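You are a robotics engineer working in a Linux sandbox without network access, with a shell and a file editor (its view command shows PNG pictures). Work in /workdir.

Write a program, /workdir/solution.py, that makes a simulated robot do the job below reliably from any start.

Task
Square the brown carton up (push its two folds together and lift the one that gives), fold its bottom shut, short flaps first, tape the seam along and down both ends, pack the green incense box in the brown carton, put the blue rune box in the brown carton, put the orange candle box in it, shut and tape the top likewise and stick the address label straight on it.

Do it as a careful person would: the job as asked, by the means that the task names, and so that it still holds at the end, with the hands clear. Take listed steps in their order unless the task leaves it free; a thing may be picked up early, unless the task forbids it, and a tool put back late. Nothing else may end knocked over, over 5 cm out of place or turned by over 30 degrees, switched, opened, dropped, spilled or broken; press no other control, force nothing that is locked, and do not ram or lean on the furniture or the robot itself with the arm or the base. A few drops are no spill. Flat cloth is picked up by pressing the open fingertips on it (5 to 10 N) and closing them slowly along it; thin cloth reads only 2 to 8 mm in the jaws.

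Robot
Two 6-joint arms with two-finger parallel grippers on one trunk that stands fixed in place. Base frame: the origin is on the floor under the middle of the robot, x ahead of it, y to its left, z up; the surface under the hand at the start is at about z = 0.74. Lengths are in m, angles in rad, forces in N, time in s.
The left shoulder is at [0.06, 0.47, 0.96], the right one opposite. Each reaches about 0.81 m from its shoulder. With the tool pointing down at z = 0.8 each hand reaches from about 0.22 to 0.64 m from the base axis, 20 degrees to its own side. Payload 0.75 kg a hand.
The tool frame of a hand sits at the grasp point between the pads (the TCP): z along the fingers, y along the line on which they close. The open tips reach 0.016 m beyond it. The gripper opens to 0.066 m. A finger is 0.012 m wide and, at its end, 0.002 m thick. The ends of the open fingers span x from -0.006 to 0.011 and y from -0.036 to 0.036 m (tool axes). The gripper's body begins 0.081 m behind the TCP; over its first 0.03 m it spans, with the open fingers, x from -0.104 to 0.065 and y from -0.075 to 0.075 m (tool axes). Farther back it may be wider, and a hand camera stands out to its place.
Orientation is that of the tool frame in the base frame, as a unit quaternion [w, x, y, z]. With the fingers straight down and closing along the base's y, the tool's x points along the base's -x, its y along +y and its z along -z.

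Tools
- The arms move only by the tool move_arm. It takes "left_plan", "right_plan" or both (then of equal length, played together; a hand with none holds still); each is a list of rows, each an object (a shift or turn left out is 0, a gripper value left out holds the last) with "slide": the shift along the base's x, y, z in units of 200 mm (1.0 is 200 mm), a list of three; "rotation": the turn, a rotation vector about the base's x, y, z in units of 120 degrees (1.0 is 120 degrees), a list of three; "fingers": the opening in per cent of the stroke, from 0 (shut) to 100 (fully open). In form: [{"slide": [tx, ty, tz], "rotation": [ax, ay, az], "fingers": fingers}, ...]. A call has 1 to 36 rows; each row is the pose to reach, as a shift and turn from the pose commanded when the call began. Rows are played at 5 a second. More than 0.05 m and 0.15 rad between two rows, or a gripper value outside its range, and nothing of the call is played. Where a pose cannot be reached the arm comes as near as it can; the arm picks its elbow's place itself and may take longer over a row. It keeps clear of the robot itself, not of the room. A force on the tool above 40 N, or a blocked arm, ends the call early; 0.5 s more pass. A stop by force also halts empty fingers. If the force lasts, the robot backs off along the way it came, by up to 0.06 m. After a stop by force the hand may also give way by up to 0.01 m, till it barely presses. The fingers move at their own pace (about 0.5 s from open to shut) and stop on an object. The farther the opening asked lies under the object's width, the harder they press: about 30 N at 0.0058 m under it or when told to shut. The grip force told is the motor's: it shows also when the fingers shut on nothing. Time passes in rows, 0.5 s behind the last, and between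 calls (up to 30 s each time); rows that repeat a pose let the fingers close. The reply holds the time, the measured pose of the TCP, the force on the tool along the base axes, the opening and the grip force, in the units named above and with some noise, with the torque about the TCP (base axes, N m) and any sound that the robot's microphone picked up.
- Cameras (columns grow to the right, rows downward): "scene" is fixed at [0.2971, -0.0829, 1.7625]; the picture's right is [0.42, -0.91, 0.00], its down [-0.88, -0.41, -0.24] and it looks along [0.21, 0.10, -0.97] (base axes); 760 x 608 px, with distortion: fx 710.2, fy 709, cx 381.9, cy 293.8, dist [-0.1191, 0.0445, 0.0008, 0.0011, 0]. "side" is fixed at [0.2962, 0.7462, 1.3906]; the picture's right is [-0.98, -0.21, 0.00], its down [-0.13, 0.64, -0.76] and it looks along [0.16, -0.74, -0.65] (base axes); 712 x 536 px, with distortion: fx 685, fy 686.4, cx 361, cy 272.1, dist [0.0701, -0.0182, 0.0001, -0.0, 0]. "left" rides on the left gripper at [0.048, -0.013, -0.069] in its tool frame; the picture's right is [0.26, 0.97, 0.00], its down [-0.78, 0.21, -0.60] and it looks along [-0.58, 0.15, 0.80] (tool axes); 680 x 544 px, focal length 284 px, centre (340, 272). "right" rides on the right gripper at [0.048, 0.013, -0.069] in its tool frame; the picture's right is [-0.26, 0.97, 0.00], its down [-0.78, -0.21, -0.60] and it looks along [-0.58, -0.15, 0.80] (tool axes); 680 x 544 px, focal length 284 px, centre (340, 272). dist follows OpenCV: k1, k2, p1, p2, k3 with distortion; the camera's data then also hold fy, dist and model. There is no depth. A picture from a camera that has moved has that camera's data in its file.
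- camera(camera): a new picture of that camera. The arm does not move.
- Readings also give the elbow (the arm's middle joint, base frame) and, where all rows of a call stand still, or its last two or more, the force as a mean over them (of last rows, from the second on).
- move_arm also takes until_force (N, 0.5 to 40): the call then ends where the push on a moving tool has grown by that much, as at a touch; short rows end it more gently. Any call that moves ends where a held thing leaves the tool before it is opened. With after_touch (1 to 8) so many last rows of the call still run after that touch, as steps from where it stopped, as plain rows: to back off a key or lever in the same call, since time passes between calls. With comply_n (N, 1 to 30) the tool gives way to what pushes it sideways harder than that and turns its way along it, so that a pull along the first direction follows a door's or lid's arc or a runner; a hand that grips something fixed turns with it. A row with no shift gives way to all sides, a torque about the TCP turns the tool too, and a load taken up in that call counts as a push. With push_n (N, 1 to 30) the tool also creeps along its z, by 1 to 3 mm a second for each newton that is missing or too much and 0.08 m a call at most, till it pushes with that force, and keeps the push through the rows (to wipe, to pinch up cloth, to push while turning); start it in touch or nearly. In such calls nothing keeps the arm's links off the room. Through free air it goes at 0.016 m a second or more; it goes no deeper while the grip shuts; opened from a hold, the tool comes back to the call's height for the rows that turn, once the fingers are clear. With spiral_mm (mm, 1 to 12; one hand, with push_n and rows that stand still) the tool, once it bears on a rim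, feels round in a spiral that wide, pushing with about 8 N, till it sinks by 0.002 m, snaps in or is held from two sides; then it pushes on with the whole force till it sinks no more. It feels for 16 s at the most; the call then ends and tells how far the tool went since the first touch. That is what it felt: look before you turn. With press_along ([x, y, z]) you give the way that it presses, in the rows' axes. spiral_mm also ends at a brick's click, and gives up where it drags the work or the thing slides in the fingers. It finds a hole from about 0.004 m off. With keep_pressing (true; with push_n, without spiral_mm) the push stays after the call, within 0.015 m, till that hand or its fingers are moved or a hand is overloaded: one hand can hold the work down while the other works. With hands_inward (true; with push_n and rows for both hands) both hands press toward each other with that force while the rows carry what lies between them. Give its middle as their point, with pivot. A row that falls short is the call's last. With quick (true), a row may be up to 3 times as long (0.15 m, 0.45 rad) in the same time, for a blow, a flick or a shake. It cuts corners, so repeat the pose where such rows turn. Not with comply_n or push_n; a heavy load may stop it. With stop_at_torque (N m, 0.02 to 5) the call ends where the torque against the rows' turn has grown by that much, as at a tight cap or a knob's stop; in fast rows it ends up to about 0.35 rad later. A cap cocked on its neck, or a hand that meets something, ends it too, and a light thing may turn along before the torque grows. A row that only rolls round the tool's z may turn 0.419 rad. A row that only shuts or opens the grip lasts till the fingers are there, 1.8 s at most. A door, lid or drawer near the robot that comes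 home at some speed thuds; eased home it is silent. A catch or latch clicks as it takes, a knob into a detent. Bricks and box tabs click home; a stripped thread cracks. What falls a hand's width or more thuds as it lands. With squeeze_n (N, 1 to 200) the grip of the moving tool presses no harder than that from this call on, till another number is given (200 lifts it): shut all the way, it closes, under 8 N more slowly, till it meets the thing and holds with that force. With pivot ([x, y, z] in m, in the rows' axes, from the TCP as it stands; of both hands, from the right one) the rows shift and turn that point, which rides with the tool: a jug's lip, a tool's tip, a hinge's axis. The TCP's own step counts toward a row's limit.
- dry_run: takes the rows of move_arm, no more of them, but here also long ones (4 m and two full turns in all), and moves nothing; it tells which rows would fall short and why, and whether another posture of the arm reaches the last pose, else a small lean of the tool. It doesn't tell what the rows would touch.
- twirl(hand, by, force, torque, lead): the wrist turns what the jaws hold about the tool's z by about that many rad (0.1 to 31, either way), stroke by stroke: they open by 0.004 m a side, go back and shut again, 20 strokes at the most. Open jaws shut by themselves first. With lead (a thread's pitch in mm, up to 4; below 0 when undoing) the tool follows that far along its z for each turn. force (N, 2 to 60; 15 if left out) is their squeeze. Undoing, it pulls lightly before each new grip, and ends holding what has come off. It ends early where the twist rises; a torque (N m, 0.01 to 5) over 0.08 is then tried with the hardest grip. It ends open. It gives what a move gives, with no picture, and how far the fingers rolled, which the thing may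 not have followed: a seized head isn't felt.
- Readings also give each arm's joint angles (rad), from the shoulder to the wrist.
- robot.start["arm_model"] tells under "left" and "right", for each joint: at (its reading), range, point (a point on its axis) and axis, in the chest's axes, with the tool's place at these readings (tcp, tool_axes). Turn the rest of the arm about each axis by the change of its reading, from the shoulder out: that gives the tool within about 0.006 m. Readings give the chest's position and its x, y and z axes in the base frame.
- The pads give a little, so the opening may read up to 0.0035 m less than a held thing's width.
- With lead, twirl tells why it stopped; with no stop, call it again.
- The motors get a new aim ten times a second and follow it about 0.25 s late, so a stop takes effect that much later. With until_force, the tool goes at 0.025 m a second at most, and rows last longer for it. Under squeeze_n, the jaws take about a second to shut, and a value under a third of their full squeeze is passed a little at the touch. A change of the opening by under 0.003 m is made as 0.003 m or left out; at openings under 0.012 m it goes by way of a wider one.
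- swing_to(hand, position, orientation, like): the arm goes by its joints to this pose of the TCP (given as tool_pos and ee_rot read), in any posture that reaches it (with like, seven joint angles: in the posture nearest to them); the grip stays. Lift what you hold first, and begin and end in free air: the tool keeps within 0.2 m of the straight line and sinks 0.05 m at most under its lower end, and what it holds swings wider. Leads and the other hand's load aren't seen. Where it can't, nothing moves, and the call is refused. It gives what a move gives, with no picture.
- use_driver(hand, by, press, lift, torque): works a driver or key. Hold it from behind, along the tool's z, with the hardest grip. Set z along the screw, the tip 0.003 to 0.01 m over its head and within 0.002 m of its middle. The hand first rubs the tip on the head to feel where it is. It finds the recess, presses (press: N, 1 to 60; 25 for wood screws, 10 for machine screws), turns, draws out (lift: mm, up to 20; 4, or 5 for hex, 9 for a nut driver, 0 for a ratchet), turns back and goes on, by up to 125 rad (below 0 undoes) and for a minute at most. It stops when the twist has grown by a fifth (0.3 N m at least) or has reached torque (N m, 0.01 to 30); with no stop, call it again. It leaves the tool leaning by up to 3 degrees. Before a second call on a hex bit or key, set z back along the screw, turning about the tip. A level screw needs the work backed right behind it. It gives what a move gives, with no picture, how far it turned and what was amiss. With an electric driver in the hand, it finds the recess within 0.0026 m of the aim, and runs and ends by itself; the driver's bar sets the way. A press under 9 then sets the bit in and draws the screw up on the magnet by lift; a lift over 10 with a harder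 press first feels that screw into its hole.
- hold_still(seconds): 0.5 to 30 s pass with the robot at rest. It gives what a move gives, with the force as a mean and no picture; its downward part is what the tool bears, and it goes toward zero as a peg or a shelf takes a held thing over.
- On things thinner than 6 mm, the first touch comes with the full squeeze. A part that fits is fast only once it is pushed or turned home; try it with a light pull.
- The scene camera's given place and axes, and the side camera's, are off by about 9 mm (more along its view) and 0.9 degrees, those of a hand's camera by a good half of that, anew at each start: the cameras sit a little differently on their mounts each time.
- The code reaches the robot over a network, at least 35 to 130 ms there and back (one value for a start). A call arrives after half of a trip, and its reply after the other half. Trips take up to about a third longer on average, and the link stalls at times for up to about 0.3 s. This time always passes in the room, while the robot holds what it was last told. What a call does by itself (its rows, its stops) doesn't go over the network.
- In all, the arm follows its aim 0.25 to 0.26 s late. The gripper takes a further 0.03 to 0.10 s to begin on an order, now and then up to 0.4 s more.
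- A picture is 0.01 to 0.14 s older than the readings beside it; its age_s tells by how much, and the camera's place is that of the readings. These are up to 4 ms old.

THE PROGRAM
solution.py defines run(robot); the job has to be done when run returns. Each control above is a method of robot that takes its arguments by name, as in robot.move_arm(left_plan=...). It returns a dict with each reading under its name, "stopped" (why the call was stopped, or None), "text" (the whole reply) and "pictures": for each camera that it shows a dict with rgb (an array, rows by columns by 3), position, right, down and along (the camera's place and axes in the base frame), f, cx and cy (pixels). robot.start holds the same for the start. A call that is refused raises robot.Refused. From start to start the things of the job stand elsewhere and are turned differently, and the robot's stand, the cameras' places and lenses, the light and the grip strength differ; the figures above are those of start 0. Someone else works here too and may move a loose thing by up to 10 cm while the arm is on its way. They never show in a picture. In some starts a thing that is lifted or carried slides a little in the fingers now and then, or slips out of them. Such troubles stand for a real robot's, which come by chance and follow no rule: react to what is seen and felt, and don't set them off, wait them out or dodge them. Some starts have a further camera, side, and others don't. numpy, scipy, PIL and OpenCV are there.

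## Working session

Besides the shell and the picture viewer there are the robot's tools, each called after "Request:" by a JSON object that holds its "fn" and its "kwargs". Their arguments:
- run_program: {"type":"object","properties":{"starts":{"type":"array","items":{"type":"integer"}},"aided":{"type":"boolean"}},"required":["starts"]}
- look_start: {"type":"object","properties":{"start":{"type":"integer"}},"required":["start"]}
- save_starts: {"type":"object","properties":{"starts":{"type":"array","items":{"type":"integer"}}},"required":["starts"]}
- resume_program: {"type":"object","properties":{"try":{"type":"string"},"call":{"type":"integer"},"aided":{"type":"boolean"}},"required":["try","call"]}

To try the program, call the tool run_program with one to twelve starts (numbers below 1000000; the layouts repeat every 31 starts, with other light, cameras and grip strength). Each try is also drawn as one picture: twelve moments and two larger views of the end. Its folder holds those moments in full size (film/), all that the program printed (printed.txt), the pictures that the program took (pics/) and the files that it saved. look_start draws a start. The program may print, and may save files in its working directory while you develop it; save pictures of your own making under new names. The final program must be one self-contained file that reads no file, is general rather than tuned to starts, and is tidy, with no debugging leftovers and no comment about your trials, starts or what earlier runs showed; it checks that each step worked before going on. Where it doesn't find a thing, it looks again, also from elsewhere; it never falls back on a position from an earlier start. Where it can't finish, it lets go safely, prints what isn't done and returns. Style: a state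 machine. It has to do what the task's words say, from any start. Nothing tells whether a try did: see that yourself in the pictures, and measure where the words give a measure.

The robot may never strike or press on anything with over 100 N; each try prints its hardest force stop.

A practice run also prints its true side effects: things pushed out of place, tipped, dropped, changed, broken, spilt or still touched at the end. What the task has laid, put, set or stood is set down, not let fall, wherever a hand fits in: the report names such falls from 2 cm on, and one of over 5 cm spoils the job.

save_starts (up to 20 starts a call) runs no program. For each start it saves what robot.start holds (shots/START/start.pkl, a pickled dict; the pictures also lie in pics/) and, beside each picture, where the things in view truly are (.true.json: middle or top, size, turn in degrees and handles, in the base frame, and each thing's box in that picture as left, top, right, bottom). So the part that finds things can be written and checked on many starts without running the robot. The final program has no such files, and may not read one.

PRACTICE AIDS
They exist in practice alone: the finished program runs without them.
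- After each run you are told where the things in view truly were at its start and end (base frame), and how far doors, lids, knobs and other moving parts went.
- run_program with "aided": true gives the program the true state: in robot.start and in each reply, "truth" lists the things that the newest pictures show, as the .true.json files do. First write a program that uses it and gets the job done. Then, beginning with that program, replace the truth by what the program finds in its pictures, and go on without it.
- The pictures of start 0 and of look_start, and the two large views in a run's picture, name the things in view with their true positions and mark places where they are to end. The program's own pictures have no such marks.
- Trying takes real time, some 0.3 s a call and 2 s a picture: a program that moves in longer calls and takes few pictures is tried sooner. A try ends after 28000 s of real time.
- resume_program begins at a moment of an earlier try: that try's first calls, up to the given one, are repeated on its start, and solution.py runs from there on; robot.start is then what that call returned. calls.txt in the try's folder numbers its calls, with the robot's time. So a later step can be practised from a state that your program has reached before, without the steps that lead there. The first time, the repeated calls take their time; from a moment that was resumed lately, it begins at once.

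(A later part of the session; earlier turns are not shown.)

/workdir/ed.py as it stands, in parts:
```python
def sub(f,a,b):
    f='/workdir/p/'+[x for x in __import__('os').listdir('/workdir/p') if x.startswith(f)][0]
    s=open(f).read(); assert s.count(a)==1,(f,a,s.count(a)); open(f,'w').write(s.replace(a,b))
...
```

```bash
cd /workdir; cat p/h_tape.py
```

```text
# ------------------------------------------------------------------ taping

ON_WALL, ON_TOP, TAIL = HALF_LENGTH + ROLLER, BOARD - 0.0005 + ROLLER, -0.046     # places of the roller's middle
BRINK, LANDING = -0.007, -0.099                         # at the top of an end, and at the start of the seam
PRIED = ((0.0001, 0.0003, 0.002, 0.004, 0.008), (0, 2, 9, 16, 25))      # jaws' extra opening, and the gun's turn in them
DESCENTS = ((2, 0), (6, 4), (10, 4), (10, 7), (14, 4), (14, 7), (18, 7), (23, 7), (30, 7))   # the gun's slope and bank
TAPE_SHOWS = 0.18                                       # by so much tape is stronger in colour than card
SLIPPING = (0.008, 0.003, 0.008, 0.025, 0.07, 0.025)    # spreads of a thing's pose between the fingers
LEANS = (-15, -8, -22)                                  # of the fingers on the gun's handle


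def gun_grip(lean):
    """The tool in the gun's frame: only the pads are on the handle, as near to the roll as leaves that free to turn."""
    return touch(Pose(), vec(-0.177 + 0.0008 * lean, 0.032, -0.0135), aim(0, lean, 180)).pose


class Strip:
    """The gun hand's steps for a strip: up the right end, along the seam, down the left end, and the cut.

    A push across the gun pries the jaws open, so on the ends it lies as flat as the table and the arm allow:
    at the slopes steep and low at the strip's ends, and flatter towards the top. On the left end it may bank,
    which lifts the wrist over the robot's base.
    """

    def __init__(self, top, grasp, steep, low, bank):
        self.top, self.grasp, self.bank = top, grasp, bank
        self.steep, self.low = (steep, min(176, steep + 18)), (low, max(-4, low - 16))
        self.along = self.level = 0.0       # how far off the carton has been felt to be

    def at(self, x, z, slope=92, ahead=0.0, down=0.0, bank=0.0):
        gun = self.top @ Pose(R=Rx(rad(bank))) @ Pose((x + self.along, 0, z + self.level), Rx(rad(-90)) @ Rz(rad(180 - slope)))
        return Step(gun @ self.grasp.inv(), self.top.R @ vec(ahead, 0, -down), self.grasp.p)

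    def up(self, z, force=0.0, off=0.0):
        return self.at(-ON_WALL - off, z, np.interp(z, (TAIL, 0), self.steep), force)

    def down(self, z, force=0.0, off=0.0):
        return self.at(ON_WALL + off, z, np.interp(z, (TAIL, 0), self.low), -force, bank=self.bank)

    def roller(self, hand, sag):
        """Where the roller is, by the pose of the hand and the degrees that the gun sags between the jaws."""
        hand = self.top.inv() @ hand
        lever = hand.R @ self.grasp.p
        return hand.p + Ry(math.copysign(rad(sag), lever[0])) @ lever - vec(self.along, 0, self.level)

    def lower(self):
        return [self.at(-ON_WALL - 0.025, 0.03), self.up(0, off=0.025), self.up(TAIL, off=0.016)]

    def hop(self, x, z):
        """From there on the right end to over the seam. Pressed round the edge lying flat, the gun would cut its tape."""
        return [self.at(x - 0.005, z, self.steep[1]), self.at(x - 0.006, z + 0.012, self.steep[1] - 15),
                self.at(-ON_WALL + 0.004, 0.03, 120), self.at(LANDING - 0.002, 0.028, 98)]

    def land(self, x):
        return [self.at(x, ON_TOP, 98), self.at(x + 0.002, ON_TOP, 98, 1.5, 8)]

    def begin(self):
        at = self.at
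        return [at(-0.085, ON_TOP, 98, 1, 10), at(-0.02, ON_TOP, 95, 1, 10), at(-0.01, ON_TOP), at(-0.008, ON_TOP + 0.012)]

    def go_on(self):
        at = self.at
        return [at(-0.018, ON_TOP + 0.008), at(-0.016, ON_TOP), at(-0.012, ON_TOP, 90, 0, 9), at(0.054, ON_TOP, 68, 0, 9),
                at(0.114, ON_TOP, 50, 0, 8), at(0.123, ON_TOP, 47, 0, 3), at(0.138, ON_TOP, 22 + self.low[1] / 2),
                self.down(BRINK, off=0.014)]

    def cut(self):
        at = self.at
        return [at(ON_WALL, TAIL, 66, -3, bank=self.bank), at(ON_WALL + 0.04, TAIL, 66), at(ON_WALL + 0.045, 0.07, 68)]

    def steps(self):
        return (self.lower() + [self.up(TAIL)] + self.hop(-ON_WALL, BRINK) + self.begin() + self.go_on()
                + [self.down(BRINK), self.down(TAIL)] + self.cut())


def holding_shut(top, lean):
    """The other hand's steps: its open fingers press both long flaps down, one on either side of the seam."""
    def at(x, z, force=0.0):
        return touch(top, vec(x, 0, z), aim(180, lean), REAR_CORNER, -Z * force)

    return [at(0.05, 0.075), at(0.05, 0.05), at(0.05, 0.003, 18), at(0.05, 0.006), at(0.055, 0.04), at(0.1, 0.05)]


def bracing(top, x, heading, lean, push=0.0):
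    """Then it steadies the carton from the far flap, beside the tape."""
    def at(z, force=0.0):
        return touch(top, vec(x, -0.058, z), aim(heading, lean), REAR_CORNER, -Z * force)

    return [at(0.035), at(0.003), at(0.003, push), at(0.003), at(0.04)]


class TapeWork(CartonWork):
    """Fetching the tape gun, taping the seam with it and putting it back."""

    def __init__(self, robot):
        super().__init__(robot)
        self.gun_home = None            # where the gun belongs while it is in use

    def regrasp(self, arm, views, pivots):
        """Learn from pictures how the thing in a hand lies. It may have slid along its x, and pivoted by one of these angles."""
        held, pin, pivot, slide = Thing(arm.thing.name, arm.thing.parts, arm.grasp), Pose(X * 0.003), 0, 0

        def score(pivot, slide):
            held.put(arm.pose @ pin @ Pose(R=Ry(rad(pivot))) @ pin.inv() @ Pose(arm.grasp.R[:, 0] * slide), SLIPPING)
            return showing(held, views, self.things)

        for _ in range(2):
            pivot = max(pivots, key=lambda pivot: score(pivot, slide))
            slide = max(np.r_[-0.012:0.04:0.004], key=lambda slide: score(pivot, slide))
        score(pivot, slide)
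        fit([held], views, self.things, (12, 8, 4, 2))
        seen = agreement(held, views, self.things) > SURE * 0.7
        if seen:
            arm.carry(arm.thing, arm.pose.inv() @ held.pose)
        return seen

    def take(self, arm, thing, grasp, least):
        """Close a hand on a thing that it has been put around."""
        self.grip([arm], 0)
        if arm.width < least:
            raise Trouble(f"the {arm.hand} hand has missed the {thing.name}")
        arm.carry(thing, grasp)
        arm.origin = arm.aim
        self.things = [other for other in self.things if other is not thing]

    def release(self, arm, opening):
        arm.carry(None)
        self.grip([arm], opening)

    # -------------------------------------------------------------- the gun

    def carry_gun(self, goal):
        """Take the gun to a posture so that its weight twists it least between the pads.

        If need be, the wrist turns over on the way while it is nearly straight and the forearm nearly level.
        """
        arm = self.right
        start, detours = arm.goal, [[]]
        for lift, pitch, share in around((0.3, 0, 0.6, -0.3), (0, 0.15, 0.3, -0.15), (0.5, 0, 1)):
            level = (start[0] + (goal[0] - start[0]) * share, lift, math.pi / 2 - lift - pitch)
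            detours.append([vec(*level, q[3], math.copysign(0.25, q[4]), q[5]) for q in (start, goal)])

        def cost(vias):
            ends = [start, *vias, goal]
            R = arm.fk(np.vstack([np.linspace(a, b, 12) for a, b in zip(ends, ends[1:])])).R
            twist = np.abs((np.cross(R @ arm.load[1], Z) * R[..., 1]).sum(-1)).max() * self.gun.weight
            return max(twist, 0.15) + 0.004 * np.abs(np.diff(ends, axis=0)).sum()

        self.travel(arm, goal, detours=sorted(detours, key=cost))

    def tipping(self, home, lying, hanging, twist, towards, swivel, tilt):
        """Steps from over the lying gun to the lifted one, given the grip for either. It is first stood up on its toe.

        Where the wrist cannot turn far enough, the gun lies a little twisted about the grip.
        """
        home = home @ flat_pose(*lying.p[:2], rad(twist)) @ Pose(-lying.p * (1, 1, 0))
        corners, side = np.vstack([part.corners() for part in self.gun.parts]), Rz(rad(towards)) @ X
        toe, steps = corners[np.argmax(corners @ (side - Z))], []
        for t in np.linspace(0, 1, 7):
            gun = Pose(toe, Rz(rad(swivel) * t ** 1.5) @ rv(np.cross(Z, side) * rad(tilt) * t)) @ Pose(-toe)
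            gun = gun.moved(Z * (corners[:, 2].min() - (gun @ corners)[:, 2].min()))
            steps.append(Step(home @ gun @ lying.toward(hanging, t)))
        return ([steps[0].moved(home.R @ vec(-0.005, 0, 0.055))] + steps
                + [steps[-1].moved(Z * 0.03), steps[-1].moved(Z * 0.08)])

    def gun_way(self, home, grips):
        """The best way to take the gun from a pose, or lay it there, with one of these pairs of grips."""
        arm, gun = self.right, self.gun
        solids, touchable = self.surroundings(gun, *self.trays), [self.table] + solids_of(self.trays)
        held = gun.balls(grips[0][1].inv())

        def room(postures):
            return np.minimum(clearance(arm.cover(postures, 0.04), solids, touchable),
                              clearance(arm.cover(postures, 0.02, held), solids) + 0.005)

        options = around(range(len(grips)), (0, 8, -8, 15, -15), (0, 25, -25, 50, -50, 65, -65), range(-120, 121, 30),
                         (79, 70))
        way = best_way(arm, lambda k, *rest: self.tipping(home, *grips[k], *rest), options, room,
                       strays((0, 0, 0, 0, 79), (0.04, 0.006, 0.001, 0.0008, 0.012)))
        if way is None:
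            raise NoWay("the tape gun is out of reach")
        return way

    def fetching(self):
        """The best way to take the gun from where it lies, and the grip that it gives."""
        grips = [(gun_grip(lean),) * 2 for lean in LEANS]
        way = self.gun_way(self.gun.pose, grips)
        return way, grips[way.option[0]][0]

    def take_gun(self):
        arm, gun = self.right, self.gun
        self.spot(gun)
        way, grip = self.fetching()
        self.approach({arm: way}, 0.04)
        self.confirm(gun, arm)
        steps = self.tipping(gun.pose, grip, grip, *way.option[1:])
        self.follow({arm: [steps[1].toward(steps[0], 0.25)]}, 0.015)
        self.settle(arm)
        self.follow({arm: [steps[1].moved(-Z * 0.001)]}, 0.004)
        self.take(arm, gun, grip.inv(), 0.012)
        self.gun_home = self.gun_home or gun.pose
        arm.load = (Z * 4, arm.grasp @ vec(-0.175, 0.04, 0))
        self.follow({arm: steps[2:-2]}, 0.012)
        arm.carry(gun, arm.grasp)
        self.follow({arm: steps[-2:]}, 0.012)

    def put_gun_back(self):
        """Stand the gun on its toe and lay it down; if need be, it pivots between the pads as it goes down."""
        arm, gun = self.right, self.gun
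        grip = arm.grasp.inv()
        way = self.gun_way(self.gun_home, [(grip, grip)] + [(Pose(grip.p, gun_grip(lean).R), grip) for lean in LEANS])
        self.carry_gun(way.postures[-1])
        self.follow({arm: [way.steps[-2], way.steps[-3].moved(Z * 0.012)]}, 0.02)
        self.settle(arm)
        self.follow({arm: way.steps[-3:-2]}, 0.004)
        arm.load = (Z * 4, arm.grasp @ vec(-0.175, 0.04, 0))
        self.follow({arm: way.steps[-4:0:-1]}, 0.012)
        gun.put(self.gun_home @ gun.rest.inv())
        self.release(arm, 0.04)
        self.follow({arm: way.steps[:1]})
        self.things.append(gun)
        self.rest(arm)
        if self.track(gun, self.visit(arm, gun.centre) + [self.picture(self.scene)]) < SURE:
            self.spot(gun)
        astray = norm(gun.centre - self.gun_home @ gun.pose.inv() @ gun.centre)
        if astray > 0.04 or gun.pose.gap(self.gun_home)[1] > rad(26):
            raise Trouble("the tape gun has not come to lie in its place")
        self.gun_home = None

    # -------------------------------------------------------------- the seam

    def taping_ways(self, grasp):
        """Ways for the gun hand, and for the other one holding and bracing."""
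        left, right, carton = self.left, self.right, self.carton
        if abs(wrap(carton.ground.yaw - rad(132))) > rad(25):
            raise NoWay("the carton is turned the wrong way for taping")
        held, solids = self.gun.balls(grasp), self.obstacles(carton, self.gun)
        tape = best_way(right, lambda *slopes: Strip(carton.top, grasp, *slopes).steps(),
                        [(steep, *rest) for steep in (172, 162, 152, 147, 141, 134) for rest in DESCENTS],
                        lambda postures: clearance(right.cover(postures, 0.02, held), solids),
                        strays((172, 2, 0), (0.002, 0.012, 0.008)), enough=0.006)
        if tape is None:
            raise NoWay("the seam is out of the gun's reach")
        along = (carton.top.inv() @ right.fk(tape.postures[::3]).p)[:, 0]
        first, second = [swept(right.cover(tape.postures[::3][part], 0.02, held)) for part in (along < 0, along > -0.06)]
        hold = self.plan(left, lambda lean: holding_shut(carton.top, lean), around((45, 55, 35, 25)), strays(45, [0.003]),
                         moving=[carton], opening=STROKE, other=first, least=-0.005)
        brace = self.plan(left, lambda *option: bracing(carton.top, *option),
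                          around((-0.03, 0.02, 0.06), (135, 120, 150), (58, 50, 66)),
                          strays((-0.03, 135, 58), (0.5, 0.002, 0.004)), moving=[carton], other=second, least=-0.005)
        return {"tape": tape, "hold": hold, "brace": brace}

    def taping_place(self):
        def place(ahead, aside, turn):
            return flat_pose(max(0.455, self.edge + 0.08) + ahead, aside, rad(124 + turn))

        return self.place_for(partial(self.taping_ways, self.fetching()[1].inv()),
                              around((0, 0.02, 0.04, -0.02), (-0.07, -0.09, -0.05, -0.025, 0, 0.03), (0, 8, 16)), place,
                              strays((0.02, -0.09, 0) if self.carton.bottom_shut else (0, -0.07, 0), (1.5, 1.5, 0.003)))

    def poise_gun(self):
        """Hang the gun beside the seam's end. It pivots between the pads as it is carried, so look how it hangs."""
        left, right = self.left, self.right
        for pivots in (np.r_[-60:40:3], np.r_[-6:7:3], (0,)):
            self.carry_gun(self.taping_ways(right.grasp)["tape"].postures[0])
            self.settle(right)
            before, roll = right.grasp, right.pose @ right.grasp @ self.gun.parts[1].pose.p
            views = self.glance(left, roll, 0.27, deg(self.carton.ground.yaw) - 205, 55) + [self.picture(self.scene)]
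            if not self.regrasp(right, views, pivots):
                raise Trouble("the tape gun is not to be made out in the hand")
            if before.gap(right.grasp)[0] < 0.008:
                break

    def tape(self, push):
        """Lay one strip, while the other hand steadies the carton with that push.

        The strip is sound if it rips off the roll low on the first end and does not snap from there to the cut.
        """
        left, right, carton = self.left, self.right, self.carton
        self.poise_gun()
        tape, hold, brace = self.taping_ways(right.grasp).values()
        holds = self.come_to(carton, {left: hold}, STROKE)[left]
        strip, width = Strip(carton.top, right.grasp, *tape.option), right.width

        def roller():
            return strip.roller(right.pose, np.interp(right.width - width, *PRIED))

        def go(steps, pace=0.008):
            self.follow({right: steps}, pace)

        def roll(wall, z, goal, force):
            """Meet an end wall at a height and roll along it to another; gives what is heard up to each height."""
            self.settle(right)
            go([wall(z), wall(z, 2)])
            for _ in range(2):
                if roller()[2] > -0.002:        # the tape has drawn it up onto the edge
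                    go([wall(z, off=0.008), wall(z - 0.009, off=0.008), wall(z - 0.009), wall(z - 0.009, 2)])
                    z -= 0.009
            x, way, sounds = roller()[0], np.sign(goal - z), []
            strip.along += np.clip(x - math.copysign(ON_WALL, x), -0.012, 0.012)
            go([wall(z, force - 1)])
            for _ in range(14):
                height = roller()[2]
                sounds.append((height, self.listen()))
                if (goal - height) * way < 0.003:
                    break
                z += way * np.clip((goal - height) * way * 0.8, 0.004, 0.011)
                go([wall(z, force)])
            return sounds

        self.follow({left: holds[1:3]}, 0.006)
        carton.expect(**{name: (90, 0) for name in carton.FLAPS})
        go(strip.lower(), 0.015)
        self.listen()
        first = roll(strip.up, TAIL, BRINK, 8)
        go(strip.hop(*roller()[::2]))
        self.settle(right)
        go(strip.land(LANDING))
        if roller()[0] < 0.004 - HALF_LENGTH:
            go([strip.at(LANDING, 0.026, 98)] + strip.land(LANDING + 0.008))
        strip.level += np.clip(roller()[2] - ON_TOP, -0.006, 0.006)
        go(strip.begin())

        self.follow({left: holds[3:]}, 0.012)
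        self.travel(left, brace.postures[0], 0)
        braces = bracing(carton.top, *brace.option, push)
        self.follow({left: braces[1:3]}, 0.008)
        go(strip.go_on())
        last = roll(strip.down, BRINK - 0.002, TAIL + 0.004, np.interp(right.squeeze, (23, 33), (5.5, 7)))
        go(strip.cut())
        self.follow({left: braces[3:]}, 0.01)
        self.carry_gun(tape.postures[0])
        return (any(sound for height, sound in first if height < TAIL + 0.014)
                and not any("snap" in sound for height, sound in first + last if height > TAIL + 0.014))

    def tape_shows(self, views, line, aside):
        """For points on a line of the carton: how much stronger their colour is than that so far aside (nan if hidden)."""
        points = self.carton.top @ (line[:, None] + Y * vec(-0.007, 0.007, -aside, aside)[:, None])
        votes = []
        for view in views:
            seen, strength = view.shows(points), View.sample(view.strength, view.project(points))
            card = np.median(strength[:, 2:][seen[:, 2:]]) if seen[:, 2:].any() else np.nan
            votes.append(np.where(seen[:, :2].all(1), strength[:, :2].min(1) - card, np.nan))
        return np.fmax.reduce(votes)

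    def look_at_tape(self):
        """Whether tape covers the whole seam, and whether it goes down the left end; also reads the long flaps."""
        carton, views = self.carton, self.look_round()
        share = self.locate(views, **{name: (90, 0) for name in carton.FLAPS})
        seam = self.tape_shows(views, np.linspace((-0.1, 0, BOARD), (0.1, 0, BOARD), 17), 0.062)
        if share < SURE or (seam > TAPE_SHOWS).mean() < 0.3:
            if self.locate(views, near=(50, 25), far=(50, 25)) < SURE:
                raise Trouble("the carton is not as expected")
            return False, False
        facing = [view for view in views if (carton.top.inv() @ view.pose.p)[0] > HALF_LENGTH + 0.08] or views
        tail = self.tape_shows(facing, np.linspace((HALF_LENGTH, 0, -0.008), (HALF_LENGTH, 0, -0.036), 5), 0.05)
        return not (seam < TAPE_SHOWS).any(), not (tail < TAPE_SHOWS).any()
```

```bash
cd /workdir; cat p/i_pack.py p/j_job.py
```

```text
# ------------------------------------------------------------------ packing and labelling

FLOOR = -HEIGHT + 0.0045        # of the carton's inside, from its top
BERTHS = {"green incense box": (0, 0.048), "blue rune box": (-0.042, -0.02), "orange candle box": (0.048, -0.02)}
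PINCH = 0.013 - LABEL_LENGTH / 2                        # where along the label it is taken
HANGING = (0.005, 0.005, 0.005, 0.03, 0.1, 0.12)        # spreads of its pose in the fingers


def box_grip(box, tilt, lean, roll, along):
    """The tool in a box's frame, holding it across its width, high enough for the open fingers to have come in tilted."""
    lowest = 0.005 + (box.half[1] + 0.01) * math.sin(rad(abs(tilt))) + 0.0065 * math.sin(rad(lean))
    return touch(Pose(), vec(along, 0, max(box.half[2] - 0.017, lowest - box.half[2])), aim(0, lean, roll)).pose


def label_grip(frame, grip, x, z, out=0.0):
    """The fingertips, one over the other, with the label's end at a place in a frame, or so far out from there.

    By the grip's pitch they bend that end up; with a swivel they come from one side and take it by the corner.
    """
    pitch, swivel, roll = grip
    corner = vec(np.interp(abs(swivel), (25, 90), (0, -0.005)), np.interp(swivel, (-45, 45), (0.025, -0.025)), 0)
    return touch(frame, vec(x, 0, z) + corner - Rz(rad(swivel)) @ X * out, Ry(rad(pitch)) @ aim(swivel, 90, roll))


def peeling(frame, bank, *grip):
    """The steps that take the label from its place. Where the reach is short, the hand is raised by a bank angle."""
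    steps = [label_grip(frame, grip, *place) for place in (
        (PINCH, 0.02, 0.036), (PINCH, 0, 0.026), (PINCH, 0), (-0.046, 0.03), (-0.05, 0.06), (-0.06, 0.1), (-0.08, 0.15))]
    tilt = rv(frame.R @ X * -math.copysign(rad(bank), grip[1]))
    return [touch(Pose(), step.pose @ TIP, tilt @ step.pose.R) for step in steps]


def sticking(frame, *grip):
    """The steps that lay the hanging label on a frame, far end first, and let go of it."""
    arc = [(LABEL_LENGTH / 2 - math.sqrt(0.01 - z * z), z) for z in (0.05, 0.03, 0.014)]
    places = [(-0.02, 0.11), (-0.02, 0.068)] + arc + [(PINCH, 0.017, 0.033), (PINCH, 0.06, 0.07)]
    return [label_grip(frame, grip, *place) for place in places]


def dabbing(frame, x, heading, lean):
    return [touch(frame, vec(x, 0, z), aim(heading, lean), REAR_CORNER, -Z * force)
            for z, force in ((0.03, 0), (0, 0), (0, 6), (0, 6), (0, 0), (0.012, 0))]


class PackWork(TapeWork):
    """Putting the boxes into the carton and the label onto it."""

    def __init__(self, robot):
        super().__init__(robot)
        self.label_hold = None          # the grip with which the label was taken
        self.label_laid = False         # on the carton, but not yet inspected

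    def stowing(self, arm, box, grasp):
        """The best way to set a box, held so, down at its berth in the carton; None if there is none."""
        (x, y), top = BERTHS[box.name], self.carton.top

        def make(tilt, pitch, turn, shift, sideways):
            R = Rx(rad(tilt)) @ Ry(rad(pitch)) @ Rz(rad(turn))
            down = Step(top @ Pose((x + shift, y + sideways, FLOOR + np.abs(R[2]) @ box.half + 0.002), R) @ grasp.inv())
            above = down.moved(Z * 0.075 - top.R @ Y * y * 0.3)
            return [above.moved(Z * 0.06), above, down.moved(Z * 0.02), down]

        solids, opening = self.obstacles(box), 2 * box.half[1] + 0.008
        options = around((0, 8, 16, 24, -8, -16), (0, 7, -7), (0, 180), (0, 0.01, -0.01), (0, -0.006 * np.sign(y)))
        return best_way(arm, make, options, lambda q: clearance(arm.cover(q, opening), solids),
                        strays(0, (0.002, 0.008, 0, 2, 4)), least=-0.002, enough=0.007)

    def picking(self, arm, box, opening):
        """The best way to take a box so that it can then be put into the carton. A tilted hand tips it as it closes."""
        shares = (0, -0.35, -0.72, 0.72) if box.half[0] > 0.05 else (0, -0.35)
        grips = around((10, 20, 0, 30, 40), (0, 180), box.half[0] * np.array(shares))
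        stowings = {grip: self.stowing(arm, box, box_grip(box, 0, *grip).inv()) for grip in grips}

        def make(turn, tilt, *grip):
            tool = box_grip(box, tilt, *grip)
            step = touch(box.pose @ Pose(R=Rz(rad(turn))), tool @ TIP, Rx(rad(tilt)) @ tool.R)
            return [step.backed(0.04), step, step.moved(Z * 0.03).backed(0.02), step.moved(Z * 0.05).backed(0.06)]

        def cost(turn, tilt, *grip):
            return 0.2 - stowings[grip].merit + 0.001 * grip[0] + abs(grip[2]) + 0.006 * abs(tilt)

        turns = (0, 180) if box.half[0] > box.half[1] else (0, 90, 180, 270)
        tilts = (0, 9, -9, 16, -16) + ((22, -22) if box.half[2] > 0.02 else ())
        options = [(*way, *grip) for way in around(turns, tilts) for grip in grips if stowings[grip]]
        return self.plan(arm, make, options, cost, enough=0.008, opening=opening, moving=[box], touching=self.trays)

    def draw_near(self, arm, box):
        """Stroke a box towards the shoulder with a fingertip, if there is a way. It follows by a part of the stroke."""
        outwards = deg(math.atan2(*(box.centre - arm.shoulder)[1::-1]))

        def shift(turn, distance):
            return Rz(rad(outwards + turn)) @ -X * distance

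        def make(turn, distance, lean):
            way = shift(turn, distance)
            return [touch(Pose(box.centre + Z * box.half[2]), way * share + Z * height, aim(outwards, lean), REAR_CORNER,
                          (unit(way) * 2 - Z * 6) * push)
                    for share, height, push in ((0, 0.035, 0), (0, 0, 0), (0, 0, 1), (1, 0, 1), (1, 0, 0), (1, 0.035, 0))]

        def free(*way):
            places = [box.pose.moved(shift(*way) * share) for share in (0.35, 0.7, 1)]
            return self.room_for(box.parts[0], places, box, *self.trays) > 0.006

        options = [(*way, lean) for way in around(range(-75, 76, 15), (0.07, 0.05, 0.035)) if free(*way)
                   for lean in (45, 55, 35, 25)]
        way = best_way(arm, make, options, self.room(arm, touching=[box]), strays((0, 0.07, 45), (0.002, 3, 0.002)))
        if way:
            self.follow({arm: self.come_to(box, {arm: way}, 0)[arm][1:]}, 0.008)
            box.put(box.ground.moved(shift(*way.option[:2]) * 0.3))
        return way

    def pick(self, box):
        """Take a box. One that is awkward to take is only drawn nearer this time."""
        self.spot(box)
        arm, opening = self.arm_for(box), min(STROKE, 2 * box.half[1] + 0.02)
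        if merit(self.picking, arm, box, opening) < 0.1 and self.draw_near(arm, box):
            return
        way = self.picking(arm, box, opening)
        steps = self.come_to(box, {arm: way}, opening)[arm]
        self.follow({arm: [steps[1].backed(0.025)]}, 0.012)
        self.settle(arm)
        self.follow({arm: steps[1:2]}, 0.007)
        self.take(arm, box, box_grip(box, *way.option[1:]).inv(), 2 * box.half[1] - 0.008)
        self.follow({arm: steps[2:]}, 0.012)

    def stow(self, arm):
        box, carton = arm.thing, self.carton
        way = self.stowing(arm, box, arm.grasp)
        if way is None:
            raise NoWay(f"there is no way into the carton for the {box.name}")
        steps = self.come_to(carton, {arm: way}, None)[arm]
        self.follow({arm: steps[1:2]}, 0.015)
        self.settle(arm)
        self.follow({arm: steps[2:]}, 0.008)
        placed = arm.aim @ arm.grasp
        self.release(arm, 2 * box.half[1] + 0.008)
        box.put(flat_pose(*placed.p[:2], placed.yaw))
        self.count_in(box)
        self.follow({arm: steps[2::-1]}, 0.015)
        views = self.watch(**{name: (carton.flap(name), 6) for name in carton.FLAPS})
        del carton.contents[box]
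        if self.track(box, views) < SURE * 0.7:
            self.retrieve(box)
        else:
            self.count_in(box)

    def count_in(self, box):
        pose = self.carton.top.inv() @ box.pose
        self.carton.contents[box] = flat_pose(*pose.p[:2], pose.yaw, FLOOR + box.half[2])

    def retrieve(self, box):
        """Find a box that has left the fingers, on whichever face. Seen nowhere, it lies where it was let go of."""
        self.rest()
        view, left_at, finds = self.picture(self.scene), (box.faces[0], box.ground), []
        for size in box.faces:
            box.lay(size)
            finds.append((self.search(box, [view], (0.5, 0), 0.7), size, box.ground))
        share, *found = max(finds, key=lambda find: find[0])
        size, ground = found if share > SURE else left_at
        box.lay(size)
        box.put(ground)
        if (np.abs(self.carton.top.inv() @ box.centre)[:2] < (HALF_LENGTH, HALF_WIDTH)).all():
            self.count_in(box)
        elif share > SURE:
            self.seat(box)
            self.things.append(box)

    def put_down(self, arm):
        """Return a box or the label to where it was taken from."""
        steps = [Step(arm.origin.moved(Z * 0.05)), Step(arm.origin)]
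        self.travel(arm, self.plan(arm, lambda: steps, [()], least=-1).postures[0])
        self.follow({arm: steps}, 0.008)
        self.release(arm, min(STROKE, arm.width + 0.02))
        self.withdraw(arm)

    # -------------------------------------------------------------- the label

    def label_frame(self, turn, side):
        """A place for the label on the carton: along the seam, on one of the flaps."""
        return self.carton.top @ flat_pose(0, 0.024 * side, rad(turn), BOARD)

    def laying(self, *grip):
        """The best ways to lay the label on the carton with this grip, and to press it on with the other hand."""
        left, solids, touchable = self.left, self.surroundings(self.carton), [self.table] + self.carton.solids()
        lay = best_way(left, lambda *place: sticking(self.label_frame(*place), *grip), around((180, 0), (1, -1)),
                       lambda postures: clearance(left.cover(postures, 0.012), solids, touchable), least=0, enough=0.006)
        if lay is None:
            raise NoWay("the carton is out of the label's reach")
        press = self.plan(self.right, partial(dabbing, self.label_frame(*lay.option), 0.04),
                          around(range(0, 360, 30), (45, 35, 55)), strays((180, 45), (0.0004, 0.003)),
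                          touching=[self.carton], other=swept(left.cover(lay.postures[-7:], 0.012)))
        return {"lay": lay, "press": press}

    def peelings(self):
        """For each grip that can take the label from the feeder, the best way; the best of these first."""
        room, ways = self.room(self.left, 0.026, [self.feeder], [self.carton]), []
        for grip in around((30, 22), (0, 25, -25, 50, -50, 70, -70, 90, -90, 100, -100), (90, -90)):
            ways.append(best_way(self.left, lambda *option: peeling(self.feeder.pose, *option),
                                 [(bank, *grip) for bank in (0, 10, 20) if abs(grip[1]) > 60 or not bank], room,
                                 strays((0, 30, 0, 0), (0.008, 0.005, 0.0015, 0)), enough=0.006))
        return sorted(filter(None, ways), key=lambda way: -way.merit)

    def labelling(self, peelings):
        """The first of these ways to take the label with which it can then be laid on the carton."""
        room = self.room(self.left, 0.026, [self.feeder])
        for peel in peelings:
            if room(peel.postures).min() > 0.002 and merit(self.laying, *peel.option[1:]) > 0.3:
                return {"peel": peel, **self.laying(*peel.option[1:])}
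        raise NoWay("the label cannot be brought to the carton")

    def labelling_place(self):
        def place(ahead, aside, turn):
            return flat_pose(self.station().p[0] + ahead, aside, rad(turn))

        plan = partial(self.labelling, self.peelings())
        return None if merit(plan) > 0 else self.place_for(
            plan, around((0, 0.04), (0, -0.04, -0.08), (90, 120, 60, 150, 165, 45)), place, strays((0, 0, 120), (2, 1, 0.002)))

    def label_on_feeder(self, views):
        return agreement(self.feeder, views, self.things, [0]) > SURE

    def peel(self):
        left, feeder = self.left, self.feeder
        if not self.label_on_feeder(self.spot(feeder)):
            raise Trouble("there is no label on the feeder")
        way = self.labelling(self.peelings())["peel"]
        steps = self.come_to(feeder, {left: way}, 0.026)[left]
        self.follow({left: steps[1:2]}, 0.01)
        self.settle(left)
        self.follow({left: steps[2:3]}, 0.006)
        self.label_hold = grip = way.option[1:]
        hanging = Pose(X * PINCH, Ry(rad(grip[0] + 13))) @ Pose(-X * PINCH)
        self.take(left, self.label, label_grip(Pose(), grip, PINCH, 0).pose.inv() @ hanging, -1)
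        self.follow({left: steps[3:]}, 0.006)

    def stick(self):
        left, right, label = self.left, self.right, self.label
        lay, press = self.laying(*self.label_hold).values()
        self.approach({left: lay}, None)
        self.confirm(self.carton)
        views, held = [self.picture(self.scene)], left.pose @ left.grasp
        label.put(held)
        seen = self.track(label, views, HANGING, (8, 5, 3, 2)) > SURE
        if not seen and self.label_on_feeder(views):
            self.release(left, 0.02)
            raise Trouble("the label has stayed on the feeder")
        frame = self.label_frame(*lay.option)
        steps = sticking(frame @ Pose(R=Rz(wrap(held.yaw - label.pose.yaw) * seen)), *self.label_hold)
        self.follow({left: steps[:-2]}, 0.005)
        left.carry(None)
        label.put(frame)
        self.label_laid = True
        self.approach({right: press}, 0)
        self.follow({right: dabbing(frame, 0.04, *press.option)[1:4]}, 0.008)
        self.grip([left], 0.012)
        self.follow({left: steps[-2:]}, 0.006)
        self.rest(left)
        dabs = [step for x in (0.01, -0.02, -0.048) for step in dabbing(frame, x, *press.option)[1:]]
        self.follow({right: dabbing(frame, 0.04, *press.option)[4:] + dabs}, 0.008)
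        self.withdraw(right)

    def label_is_on(self):
        """Look whether the label lies on the carton's top, and straight."""
        label, views = self.label, self.look_round()
        self.locate(views)
        return (self.track(label, views, ROUGHLY, (20, 12, 6, 3, 2)) > SURE
                and abs(wrap(label.pose.yaw - self.carton.ground.yaw, math.pi)) < rad(8))


# ------------------------------------------------------------------ the job

class State(Enum):
    SURVEY = "find the things"
    LINE_UP = "line the flat carton up"
    SQUARE = "square the carton"
    STAND = "stand the carton up"
    TRUE_UP = "shear the carton till it is true"
    TURN = "turn the carton"
    BEND = "bend the short flaps"
    SHORT_FLAPS = "fold the short flaps"
    LONG_FLAPS = "fold the long flaps"
    CREASE = "press the long flaps in"
    TAKE_GUN = "take the tape gun"
    TAPE = "tape the seam"
    PUT_GUN = "put the tape gun back"
    INSPECT_TAPE = "inspect the tape"
    TIP_OVER = "tip the carton over"
    SPREAD = "spread the top flaps"
    PICK = "pick a box up"
    STOW = "put a box into the carton"
    PEEL = "take the label"
    STICK = "stick the label on"
    INSPECT_LABEL = "inspect the label"
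    RECOVER = "let go and look again"
    DONE = "done"


class Job(PackWork):
    """The state machine. Each state acts and looks at the outcome; what is seen decides on the next state."""

    PATIENCE = 10       # visits to any one state

    def __init__(self, robot):
        super().__init__(robot)
        self.surveyed = self.tape_laid = self.labelled = False
        self.goal = None                # the place that the carton is to be taken to
        self.guises = []                # the carton before and after the step that went wrong
        self.dropped = []               # boxes that have slipped from the fingers
        self.strips = []                # whether each of those on the seam in work has sounded right
        self.tries = 0                  # that are left with the present grip on the tape gun
        self.visits = Counter()

    # -------------------------------------------------------------- transitions

    @property
    def holder(self):
        return next((arm for arm in self.arms if arm.thing), None)

    @property
    def unpacked(self):
        return [box for box in self.boxes if box not in self.carton.contents]

    def unspread(self):
        """Two opposite flaps that are still in the way of packing, if any."""
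        pairs = (("far", "near"), ("left", "right"))
        return next((names for names in pairs if max(map(self.carton.flap, names)) > -25), None)

    def off_station(self):
        """The station if the carton stands too far from it; else None."""
        shift, turn = self.footing.gap(self.station())
        return None if shift < 0.03 and turn < rad(9) else self.station()

    def by_way_of(self, place, state):
        """That state, unless the carton has to be taken to a place first."""
        self.goal = place
        return state if place is None else State.LINE_UP if self.carton.lying else State.TURN

    def due(self):
        """The state that comes next, by what is known of the things."""
        carton, held = self.carton, self.holder and self.holder.thing
        if not self.surveyed:
            return State.SURVEY
        folded = min(carton.flap("near"), carton.flap("far"))
        if self.tape_laid:
            return State.INSPECT_TAPE
        if held is self.gun:
            return State.TAPE if self.tries and not carton.taped and folded >= CREASED else State.PUT_GUN
        if held:
            return State.STICK if held is self.label else State.STOW
        if self.gun_home:
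            return State.TAKE_GUN
        if carton.lying and carton.skew < 65:
            return self.by_way_of(self.berth() if carton.skew < 20 else None, State.SQUARE)
        if carton.lying:
            return State.STAND
        if carton.skew < 87 - 4 * self.visits[State.TRUE_UP] and carton.flap("left") < BENT:
            return State.TRUE_UP
        if carton.bottom_shut and self.unpacked:
            return self.by_way_of(self.off_station(), State.SPREAD if self.unspread() else State.PICK)
        if not carton.taped:
            tucked = min(carton.flap("left"), carton.flap("right"))
            if tucked < max(45, 58 - 4 * self.visits[State.SHORT_FLAPS]):
                loose = tucked < BENT and not carton.bottom_shut
                return self.by_way_of(self.off_station(), State.BEND if loose else State.SHORT_FLAPS)
            if folded < CREASED:
                return self.by_way_of(self.off_station(), State.LONG_FLAPS if folded < BENT else State.CREASE)
            return self.by_way_of(self.taping_place(), State.TAKE_GUN)
        if not carton.bottom_shut:
            return self.by_way_of(self.tipping_place(), State.TIP_OVER)
        if self.label_laid:
            return State.INSPECT_LABEL
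        return State.DONE if self.labelled else self.by_way_of(self.labelling_place(), State.PEEL)

    # -------------------------------------------------------------- actions

    def do(self, state):
        actions = {
            State.SURVEY: self.begin,
            State.LINE_UP: lambda: self.line_up(self.goal),
            State.SQUARE: self.square,
            State.STAND: self.stand,
            State.TRUE_UP: self.stand,
            State.TURN: lambda: self.turn(self.goal),
            State.BEND: self.bend_short_flaps,
            State.SHORT_FLAPS: self.fold_short_flaps,
            State.LONG_FLAPS: self.fold_long_flaps,
            State.CREASE: self.crease_long_flaps,
            State.TAKE_GUN: self.arm_with_gun,
            State.TAPE: self.seal,
            State.PUT_GUN: self.put_gun_back,
            State.INSPECT_TAPE: self.inspect_tape,
            State.TIP_OVER: self.tip_over,
            State.SPREAD: lambda: self.spread(self.unspread()),
            State.PICK: lambda: self.pick(self.unpacked[0]),
            State.STOW: lambda: self.stow(self.holder),
            State.PEEL: self.peel,
            State.STICK: self.stick,
            State.INSPECT_LABEL: self.inspect_label,
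            State.RECOVER: self.recover,
        }
        actions[state]()

    def begin(self):
        for arm in self.arms:
            self.resume(arm)
        self.rest()
        self.survey()
        self.surveyed = True

    def arm_with_gun(self):
        self.tries = 3
        self.take_gun()

    def seal(self):
        """Lay a strip; every other one with less push on the carton, lest the flaps that it stands on give way.

        With the seam out of reach, the gun is to go back for a fresh start.
        """
        self.tries -= 1
        try:
            self.strips.append(self.tape(13 if len(self.strips) % 2 else 22))
        except NoWay:
            self.tries = 0
            raise
        self.tape_laid = True

    def inspect_tape(self):
        """One sound strip will do. Flawed ones mend each other, so less is asked the more there are."""
        covered, down_the_end = self.look_at_tape()
        count, self.tape_laid = len(self.strips), False
        if covered and (down_the_end or count > 4) and (self.strips[-1] or count > 2):
            self.carton.taped, self.strips = True, []

    def inspect_label(self):
        self.labelled, self.label_laid = self.label_is_on(), False

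    def recover(self):
        """Let go of what is not being carried, draw back, and look what has become of things."""
        for arm in self.arms:
            if arm.thing and arm.thing is not self.label and arm.width < 0.005:
                self.dropped += [arm.thing] * (arm.thing in self.boxes)
                arm.carry(None)
            if not arm.thing and (arm.width > 0.001 or self.label_laid):
                self.grip([arm], min(STROKE, arm.width + 0.02))
            self.withdraw(arm)
            self.resume(arm)
        if self.surveyed:
            self.reread(self.guises)
        while self.dropped:
            self.retrieve(self.dropped[0])
            self.dropped.pop(0)

    def wind_up(self):
        """Put back what is still held, take the hands clear and say what is not done."""
        carton = self.carton
        for action in (self.put_gun_back if self.right.thing is self.gun else
                       lambda: self.holder and self.put_down(self.holder), self.rest):
            try:
                action()
            except Trouble as trouble:
                print(f"Trouble as I wound up: {trouble}")
        done = {"square the carton": carton.skew > 65, "shut and tape its bottom": carton.bottom_shut or carton.taped,
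                **{f"pack the {box.name}": box in carton.contents for box in self.boxes},
                "shut and tape its top": carton.bottom_shut and carton.taped, "stick the label on": self.labelled,
                "put the tape gun back": not self.gun_home}
        undone = [step for step, is_done in done.items() if not is_done]
        print("Not done: " + "; ".join(undone) if undone else "The job is done.")

    def run(self):
        state = self.due()
        while state is not State.DONE and self.visits[state] < self.PATIENCE:
            self.visits[state] += 1
            before = self.carton.guise
            try:
                self.do(state)
                before = self.carton.guise
                state = self.due()
            except (Trouble, ValueError) as trouble:
                print(f"Trouble as I tried to {state.value}: {trouble}")
                if state is not State.RECOVER:
                    self.guises = [self.carton.guise, before]
                state = State.RECOVER
        self.wind_up()


def run(robot):
    Job(robot).run()
```

```bash
cd /workdir; cat p/z_dbg.py; cat v/x.py; cat br.sh fl.sh; ls runs | tail -12; df -h /workdir | tail -1; du -sh runs
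```

```text
# ---- debugging aids (development builds only)
import base64, io, pickle, time, traceback, zlib
np.set_printoptions(precision=4, suppress=True, linewidth=170)
_LOG = open('log.txt', 'w')
def log(*a): print(*a, file=_LOG); _LOG.flush()
REC, TRUTH, LIVE, CALL0, RESUME, OPT = [], {}, set(), [0], None, {'stop': None, 'side': False, 'hook': None}
def ncall(): return CALL0[0] + len(REC)
def _see(r):
    if 'truth' in r:
        LIVE.clear()
        for t in r['truth']: TRUTH[t['name']] = t; LIVE.add(t['name']); SEEN[t['name']] = ncall()
SEEN = {}
_call = Body.call
def _dcall(self, name, **kw):
    try: r = _call(self, name, **kw)
    except Trouble as e: REC.append((name, None, {})); log('  #%d' % ncall(), e); raise
    REC.append((name, kw.get('camera'), {k: v for k, v in r.items() if k not in ('pictures', 'text')}))
    _see(r)
    if r.get('stopped'): log('  #%d STOP' % ncall(), r['stopped'][:150])
    for k in r:
        if ('reach' in k or 'hear' in k) and r[k] and str(r[k]).replace('rip', '').replace('snap', '').strip(', '): log('  #%d' % ncall(), k, r[k])
    return r
Body.call = _dcall
def tground(t, turn=0): return flat_pose(t['centre'][0], t['centre'][1], rad(t['yaw'] + turn))
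def mm(v): return '(' + ','.join('%.0f' % (x * 1e3) for x in v) + ')'
def true_carton(since=0):
    T = {n: t for n, t in TRUTH.items() if n.startswith('brown carton') and 'inside' not in n}; W = ['left', 'right', 'front', 'back']
    live = [n for n in T if SEEN[n] >= ncall() - since or n in LIVE]
    if len(live) < 3: return None
    walls = sorted([n for n in T if n.endswith('wall')], key=lambda n: -SEEN[n])
    th = 90 if not walls else 180 - T[walls[0]]['now'] if 'back' in walls[0] else T[walls[0]]['now']
    c, pts, fl = Carton(), {}, {}
    for end, s in (('bottom', 1), ('top', -1)):
        fl[end] = [T.get(f'brown carton {w} {end} flap', {'now': 0})['now'] for w in W]; c.form.value[:] = [th] + fl[end]; S = c.shape()
        for i, w in enumerate(W):
            pts['brown carton' if w == 'front' else f'brown carton {w} wall'] = S[i].pose.p; pts[f'brown carton {w} {end} flap'] = S[4 + i].pose.p * (1, 1, s)
    a, d = np.array([pts[n] for n in live]), np.array([T[n]['centre'] for n in live])
    R = Rotation.align_vectors(d - d.mean(0), a - a.mean(0))[0].as_matrix()
    return Pose(d.mean(0) - R @ a.mean(0), R) @ Pose(-X * WIDTH / 2 * math.cos(rad(th))), th, fl
def report(j, since=3):
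    c = j.carton; s = f"M {mm(c.middle.p)} h{deg(c.ground.yaw):.0f} " + ' '.join('%.0f' % v for v in c.form.value); t = true_carton(since)
    if t:
        P, th, fl = t; tilt = deg(math.acos(min(1, np.abs(P.R[2]).max()))); f = fl['top' if c.bottom_shut else 'bottom']; o = fl['bottom' if c.bottom_shut else 'top']
        if c.bottom_shut: f = [f[0], f[1], f[3], f[2]]
        s += f" | T d{mm(c.middle.p - P.p)} dh{deg(wrap(c.ground.yaw - P.yaw)):.1f} tilt{tilt:.0f} {th:.0f} " + ' '.join('%.0f' % v for v in f) + ' / ' + ' '.join('%.0f' % v for v in o)
    return s
def st(a): return f"{a.hand[0]} tip{mm(a.pose @ TIP)} err{mm(a.pose @ TIP - a.aim @ TIP)} w{a.width * 1e3:.1f}"
def _wrap(cls, name, after):
    f = getattr(cls, name)
    def g(self, *a, **k):
        r = f(self, *a, **k); after(self, r, *a, **k); return r
    setattr(cls, name, g)
SHARES = []
_wrap(Cell, 'track', lambda j, r, th, *a, **k: SHARES.append(r))
_wrap(Cell, 'confirm', lambda j, r, th, *a: NOTES.append('cf%.2f' % SHARES[-1]))
_wrap(Cell, 'watch', lambda j, r, **k: NOTES.append('w%.2f' % SHARES[-1]))
_wrap(Body, 'feel', lambda j, r, *a: NOTES.append('feel' + mm(r.values())))
_agree = agreement
def agreement(*a, **k):
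    r = _agree(*a, **k); AG[:] = [r]; return r
AG = [0]
def gun_error(j):
    t, c = TRUTH.get('red tape gun'), true_carton(3)
    if j.right.thing is not j.gun or 'red tape gun' not in LIVE or not c: return ''
    M = j.carton.middle.inv() @ j.right.pose @ j.right.grasp; P = c[0].inv()
    if j.carton.bottom_shut: P = Pose(R=Rx(math.pi)) @ P
    dc, dh = M @ vec(-0.141, 0.05, 0) - P @ vec(*t['centre']), M @ vec(-0.235, 0.032, 0) - P @ vec(*t['handles'][0]); return mm(dc + (dc - dh) * 1.5)
_wrap(TapeWork, 'regrasp', lambda j, r, a, *k: NOTES.append('rg%.2f/%.0f' % (AG[0], deg(lg(a.grasp.R @ Rx(math.pi))[1])) + gun_error(j)))
_wrap(TapeWork, 'tape_shows', lambda j, r, *a: NOTES.append(''.join('?' if x != x else '#' if x > TAPE_SHOWS else '.' for x in r) + '%.2f' % np.nanmin(np.r_[r, 9])))
_wrap(TapeWork, 'tape', lambda j, r, *a: NOTES.append('OK' if r else 'FLAWED'))
NOTES = []
def rel(j, name, pose):
    t, c = TRUTH.get(name), true_carton(3)
    if not t or not c or name not in LIVE: return name[:5] + '?'
    P = c[0] @ Pose(R=Rx(math.pi)); return f"{name[:5]}{mm(P.inv() @ vec(*t['centre']))}{wrap(t['yaw'] - deg(P.yaw), 90):.0f}"
_wrap(PackWork, 'stow', lambda j, r, a: NOTES.append('tr%.2f ' % SHARES[-1] + ' '.join(rel(j, b.name, None) for b in list(j.carton.contents)[-1:])))
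_wrap(PackWork, 'label_is_on', lambda j, r: NOTES.append(f"{r} tr{SHARES[-1]:.2f} " + rel(j, 'address label', None) + ' M%.1f' % deg(wrap(j.label.pose.yaw - j.carton.ground.yaw, math.pi))))
_wrap(PackWork, 'stick', lambda j, r: NOTES.append(f"tr{SHARES[-1]:.2f} {j.label_hold}"))
_wrap(TapeWork, 'take', lambda j, r, a, *k: NOTES.append('w%.1f' % (a.width * 1e3)))
_wrap(TapeWork, 'put_gun_back', lambda j, r: NOTES.append('tr%.2f' % SHARES[-1]))
class _P(pickle.Pickler):
    def persistent_id(s, o):
        if o is s.robot: return 'robot'
        if isinstance(o, type) and globals().get(o.__name__) is o and o.__module__ == Pose.__module__: return o.__name__
class _U(pickle.Unpickler):
    def persistent_load(s, n): return s.robot if n == 'robot' else globals()[n]
def checkpoint(j, name):
    with open('ck_%04d_%s.pkl' % (ncall(), name), 'wb') as f: p = _P(f, 4); p.robot = j.robot; p.dump((ncall(), {k: v for k, v in j.__dict__.items() if not callable(v)}, TRUTH, SEEN))
_do = Job.do
class Halt(BaseException): pass
def _ddo(self, state):
    if OPT['stop'] and OPT['stop'](self, state): checkpoint(self, state.name); raise Halt
    checkpoint(self, state.name); n = ncall(); NOTES.clear()
    try: _do(self, state)
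    except Trouble as e:
        tb = traceback.extract_tb(e.__traceback__); log(f'{n} {state.name} TROUBLE #{ncall()} {e}', [f.name for f in tb[1:] if f.name not in ('g', 'do', '<lambda>')][-3:], *NOTES, 'last%.2f' % (SHARES or [0])[-1], report(self)); raise
    log(f'{n} {state.name}', *NOTES, report(self))
Job.do = _ddo
def side(j):
    try: j.call('camera', camera='side')
    except Trouble: j.call('camera', camera='scene')
def restore(robot):
    u = _U(io.BytesIO(zlib.decompress(base64.b64decode(RESUME)))); u.robot = robot; n, d, T, S = u.load(); CALL0[0] = n; TRUTH.update(T); SEEN.update(S)
    class Blank:
        start = None
    j = Job.__new__(Job); keep = Body.__init__; Body.__init__ = lambda s, r: None; Job.__init__(j, robot); Body.__init__ = keep; j.__dict__.update(d)
    for old, new in zip([j.gun, j.feeder, j.leaflet] + j.boxes, [make_gun(), make_feeder(), make_leaflet()] + []): old.parts = new.parts
    return j
def run(robot):
    _see(robot.start); j = restore(robot) if RESUME else Job(robot)
    try: (OPT['hook'] or Job.run)(j)
    except Halt: pass
    except Exception: log(traceback.format_exc())
    finally: checkpoint(j, 'END'); pickle.dump(({k: v for k, v in robot.start.items() if k not in ('pictures', 'text')}, REC), open('rec.pkl', 'wb')); log('calls', ncall(), 'cpu %.0f' % time.process_time())
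OPT['stop']=lambda j,s: j.visits[State.RECOVER]>4 or j.visits[s]>{State.TURN:8,State.PICK:7,State.STOW:5,State.TAPE:7,State.INSPECT_TAPE:8}.get(s,4)
#!/bin/bash
# br.sh n: one-line flow per run, plus troubles
for d in $(ls -d runs/*/ | sort | tail -${1:-1}); do echo "== $d"
awk '/^[0-9]+ [A-Z_]+/{s=$2; gsub(/_/,"",s); s=substr(s,1,5); if($2=="INSPECT_TAPE")s="it:"$3","$4; if($2=="TAPE"){s="TAPE:"; for(i=3;i<=NF&&$i!="M";i++) if($i=="OK"||$i=="FLAWED")s=s $i}; if($2=="INSPECT_LABEL")s="il:"$3" "$5" "$6; if($3=="TROUBLE")s=s"!"$1; printf "%s ", s} END{print ""}' $d/log.txt | sed -E 's/#{4,}/##/g'
grep -E "TROUBLE|STOP|Error|refused|reach|heard" $d/log.txt | sed -E 's/ M \([^|]*\| T d[^ ]* dh[^ ]* tilt0//; s/ 90 90 90 90 90 \/.*//; s/ \/ [-0-9 ]*$//' | cut -c1-${W:-200} | head -${H:-8}; grep -v "^Trouble" $d/printed.txt | tail -2 | cut -c1-200; done
for d in runs/$1*; do grep -E "^[0-9]+ (STAND|TRUE_UP|BEND|SHORT_FLAPS|LONG_FLAPS|CREASE)" $d/log.txt | head -${2:-6} | awk -v d=$(basename $d) '{s=$0; sub(/.*tilt[0-9]+ /,"",s); sub(/ \/.*/,"",s); printf "%s%s[%s] ", (NR==1?d" ":""), substr($2,1,2), s} END{if(NR)print ""}' | cut -c1-260; done
121_start240
121_start242
121_start243
121_start244
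122_start234
123_start241
123_start245
123_start246
123_start247
123_start257
123_start258
123_start264
/dev/vda        252G  9.6G   72G  12% /
7.8G	runs
```

```bash
cd /workdir; cat p/[a-y]_*.py > /tmp/final.py; python3 -m pyflakes /tmp/final.py 2>&1 | head; for f in p/[a-y]_*.py; do awk -v f=$(basename $f) 'length>120{print f":"NR": "length}' $f; done | tr '\n' ' '; echo; python3 - <<'E'
import ast,re,collections
s=open('/tmp/final.py').read(); t=ast.parse(s)
words=collections.Counter(re.findall(r'[A-Za-z_]\w*',re.sub(r'#.*','',s)))
names=set()
for n in ast.walk(t):
    if isinstance(n,(ast.FunctionDef,ast.ClassDef)): names.add(n.name)
    if isinstance(n,ast.Name) and isinstance(n.ctx,ast.Store): names.add(n.id)
    if isinstance(n,ast.Attribute) and isinstance(n.ctx,ast.Store): names.add(n.attr)
    if isinstance(n,ast.arg): names.add(n.arg)
    if isinstance(n,ast.alias): names.add(n.asname or n.name)
print([n for n in names if words[n]<2])
# unused locals
for f in ast.walk(t):
    if isinstance(f,ast.FunctionDef):
        st={n.id for n in ast.walk(f) if isinstance(n,ast.Name) and isinstance(n.ctx,ast.Store)}|{a.arg for a in f.args.args}
        ld={n.id for n in ast.walk(f) if isinstance(n,ast.Name) and isinstance(n.ctx,ast.Load)}
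        u=st-ld-{'_','self'}
        if u: print(f.name,u)
E
cat ed.py
```

```text
python3.13: No module named pyflakes
a_math.py:187: 122 a_math.py:198: 121 a_math.py:207: 124 b_things.py:70: 121 c_sight.py:173: 121 c_sight.py:175: 125 d_motion.py:199: 124 d_motion.py:252: 128 e_plan.py:9: 123 e_plan.py:35: 123 e_plan.py:48: 122 e_plan.py:116: 124 e_plan.py:130: 131 f_cell.py:6: 122 f_cell.py:143: 125 f_cell.py:191: 133 f_cell.py:230: 127 f_cell.py:231: 128 f_cell.py:261: 127 g_carton.py:127: 127 g_carton.py:142: 126 g_carton.py:152: 122 g_carton.py:162: 122 g_carton.py:175: 132 g_carton.py:186: 126 g_carton.py:198: 131 g_carton.py:204: 127 g_carton.py:207: 125 g_carton.py:209: 134 g_carton.py:215: 127 g_carton.py:233: 123 g_carton.py:281: 131 g_carton.py:288: 131 g_carton.py:335: 122 g_carton.py:357: 123 g_carton.py:390: 129 g_carton.py:411: 130 h_tape.py:7: 121 h_tape.py:33: 127 h_tape.py:52: 122 h_tape.py:61: 123 h_tape.py:65: 122 h_tape.py:102: 129 h_tape.py:247: 121 h_tape.py:248: 122 h_tape.py:339: 123 i_pack.py:12: 122 i_pack.py:30: 121 i_pack.py:98: 121 i_pack.py:100: 122 i_pack.py:188: 121 i_pack.py:219: 127 
['__matmul__']
cost {'turn'}
def sub(f,a,b):
    f='/workdir/p/'+[x for x in __import__('os').listdir('/workdir/p') if x.startswith(f)][0]
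    s=open(f).read(); assert s.count(a)==1,(f,a,s.count(a)); open(f,'w').write(s.replace(a,b))
def between(f,a,b,new):
    """replace from the start of a up to the start of b"""
    f='/workdir/p/'+[x for x in __import__('os').listdir('/workdir/p') if x.startswith(f)][0]
    s=open(f).read(); assert s.count(a)==1,(f,a,s.count(a)); i=s.index(a); j=s.index(b,i+1) if b else len(s); open(f,'w').write(s[:i]+new+s[j:])
```

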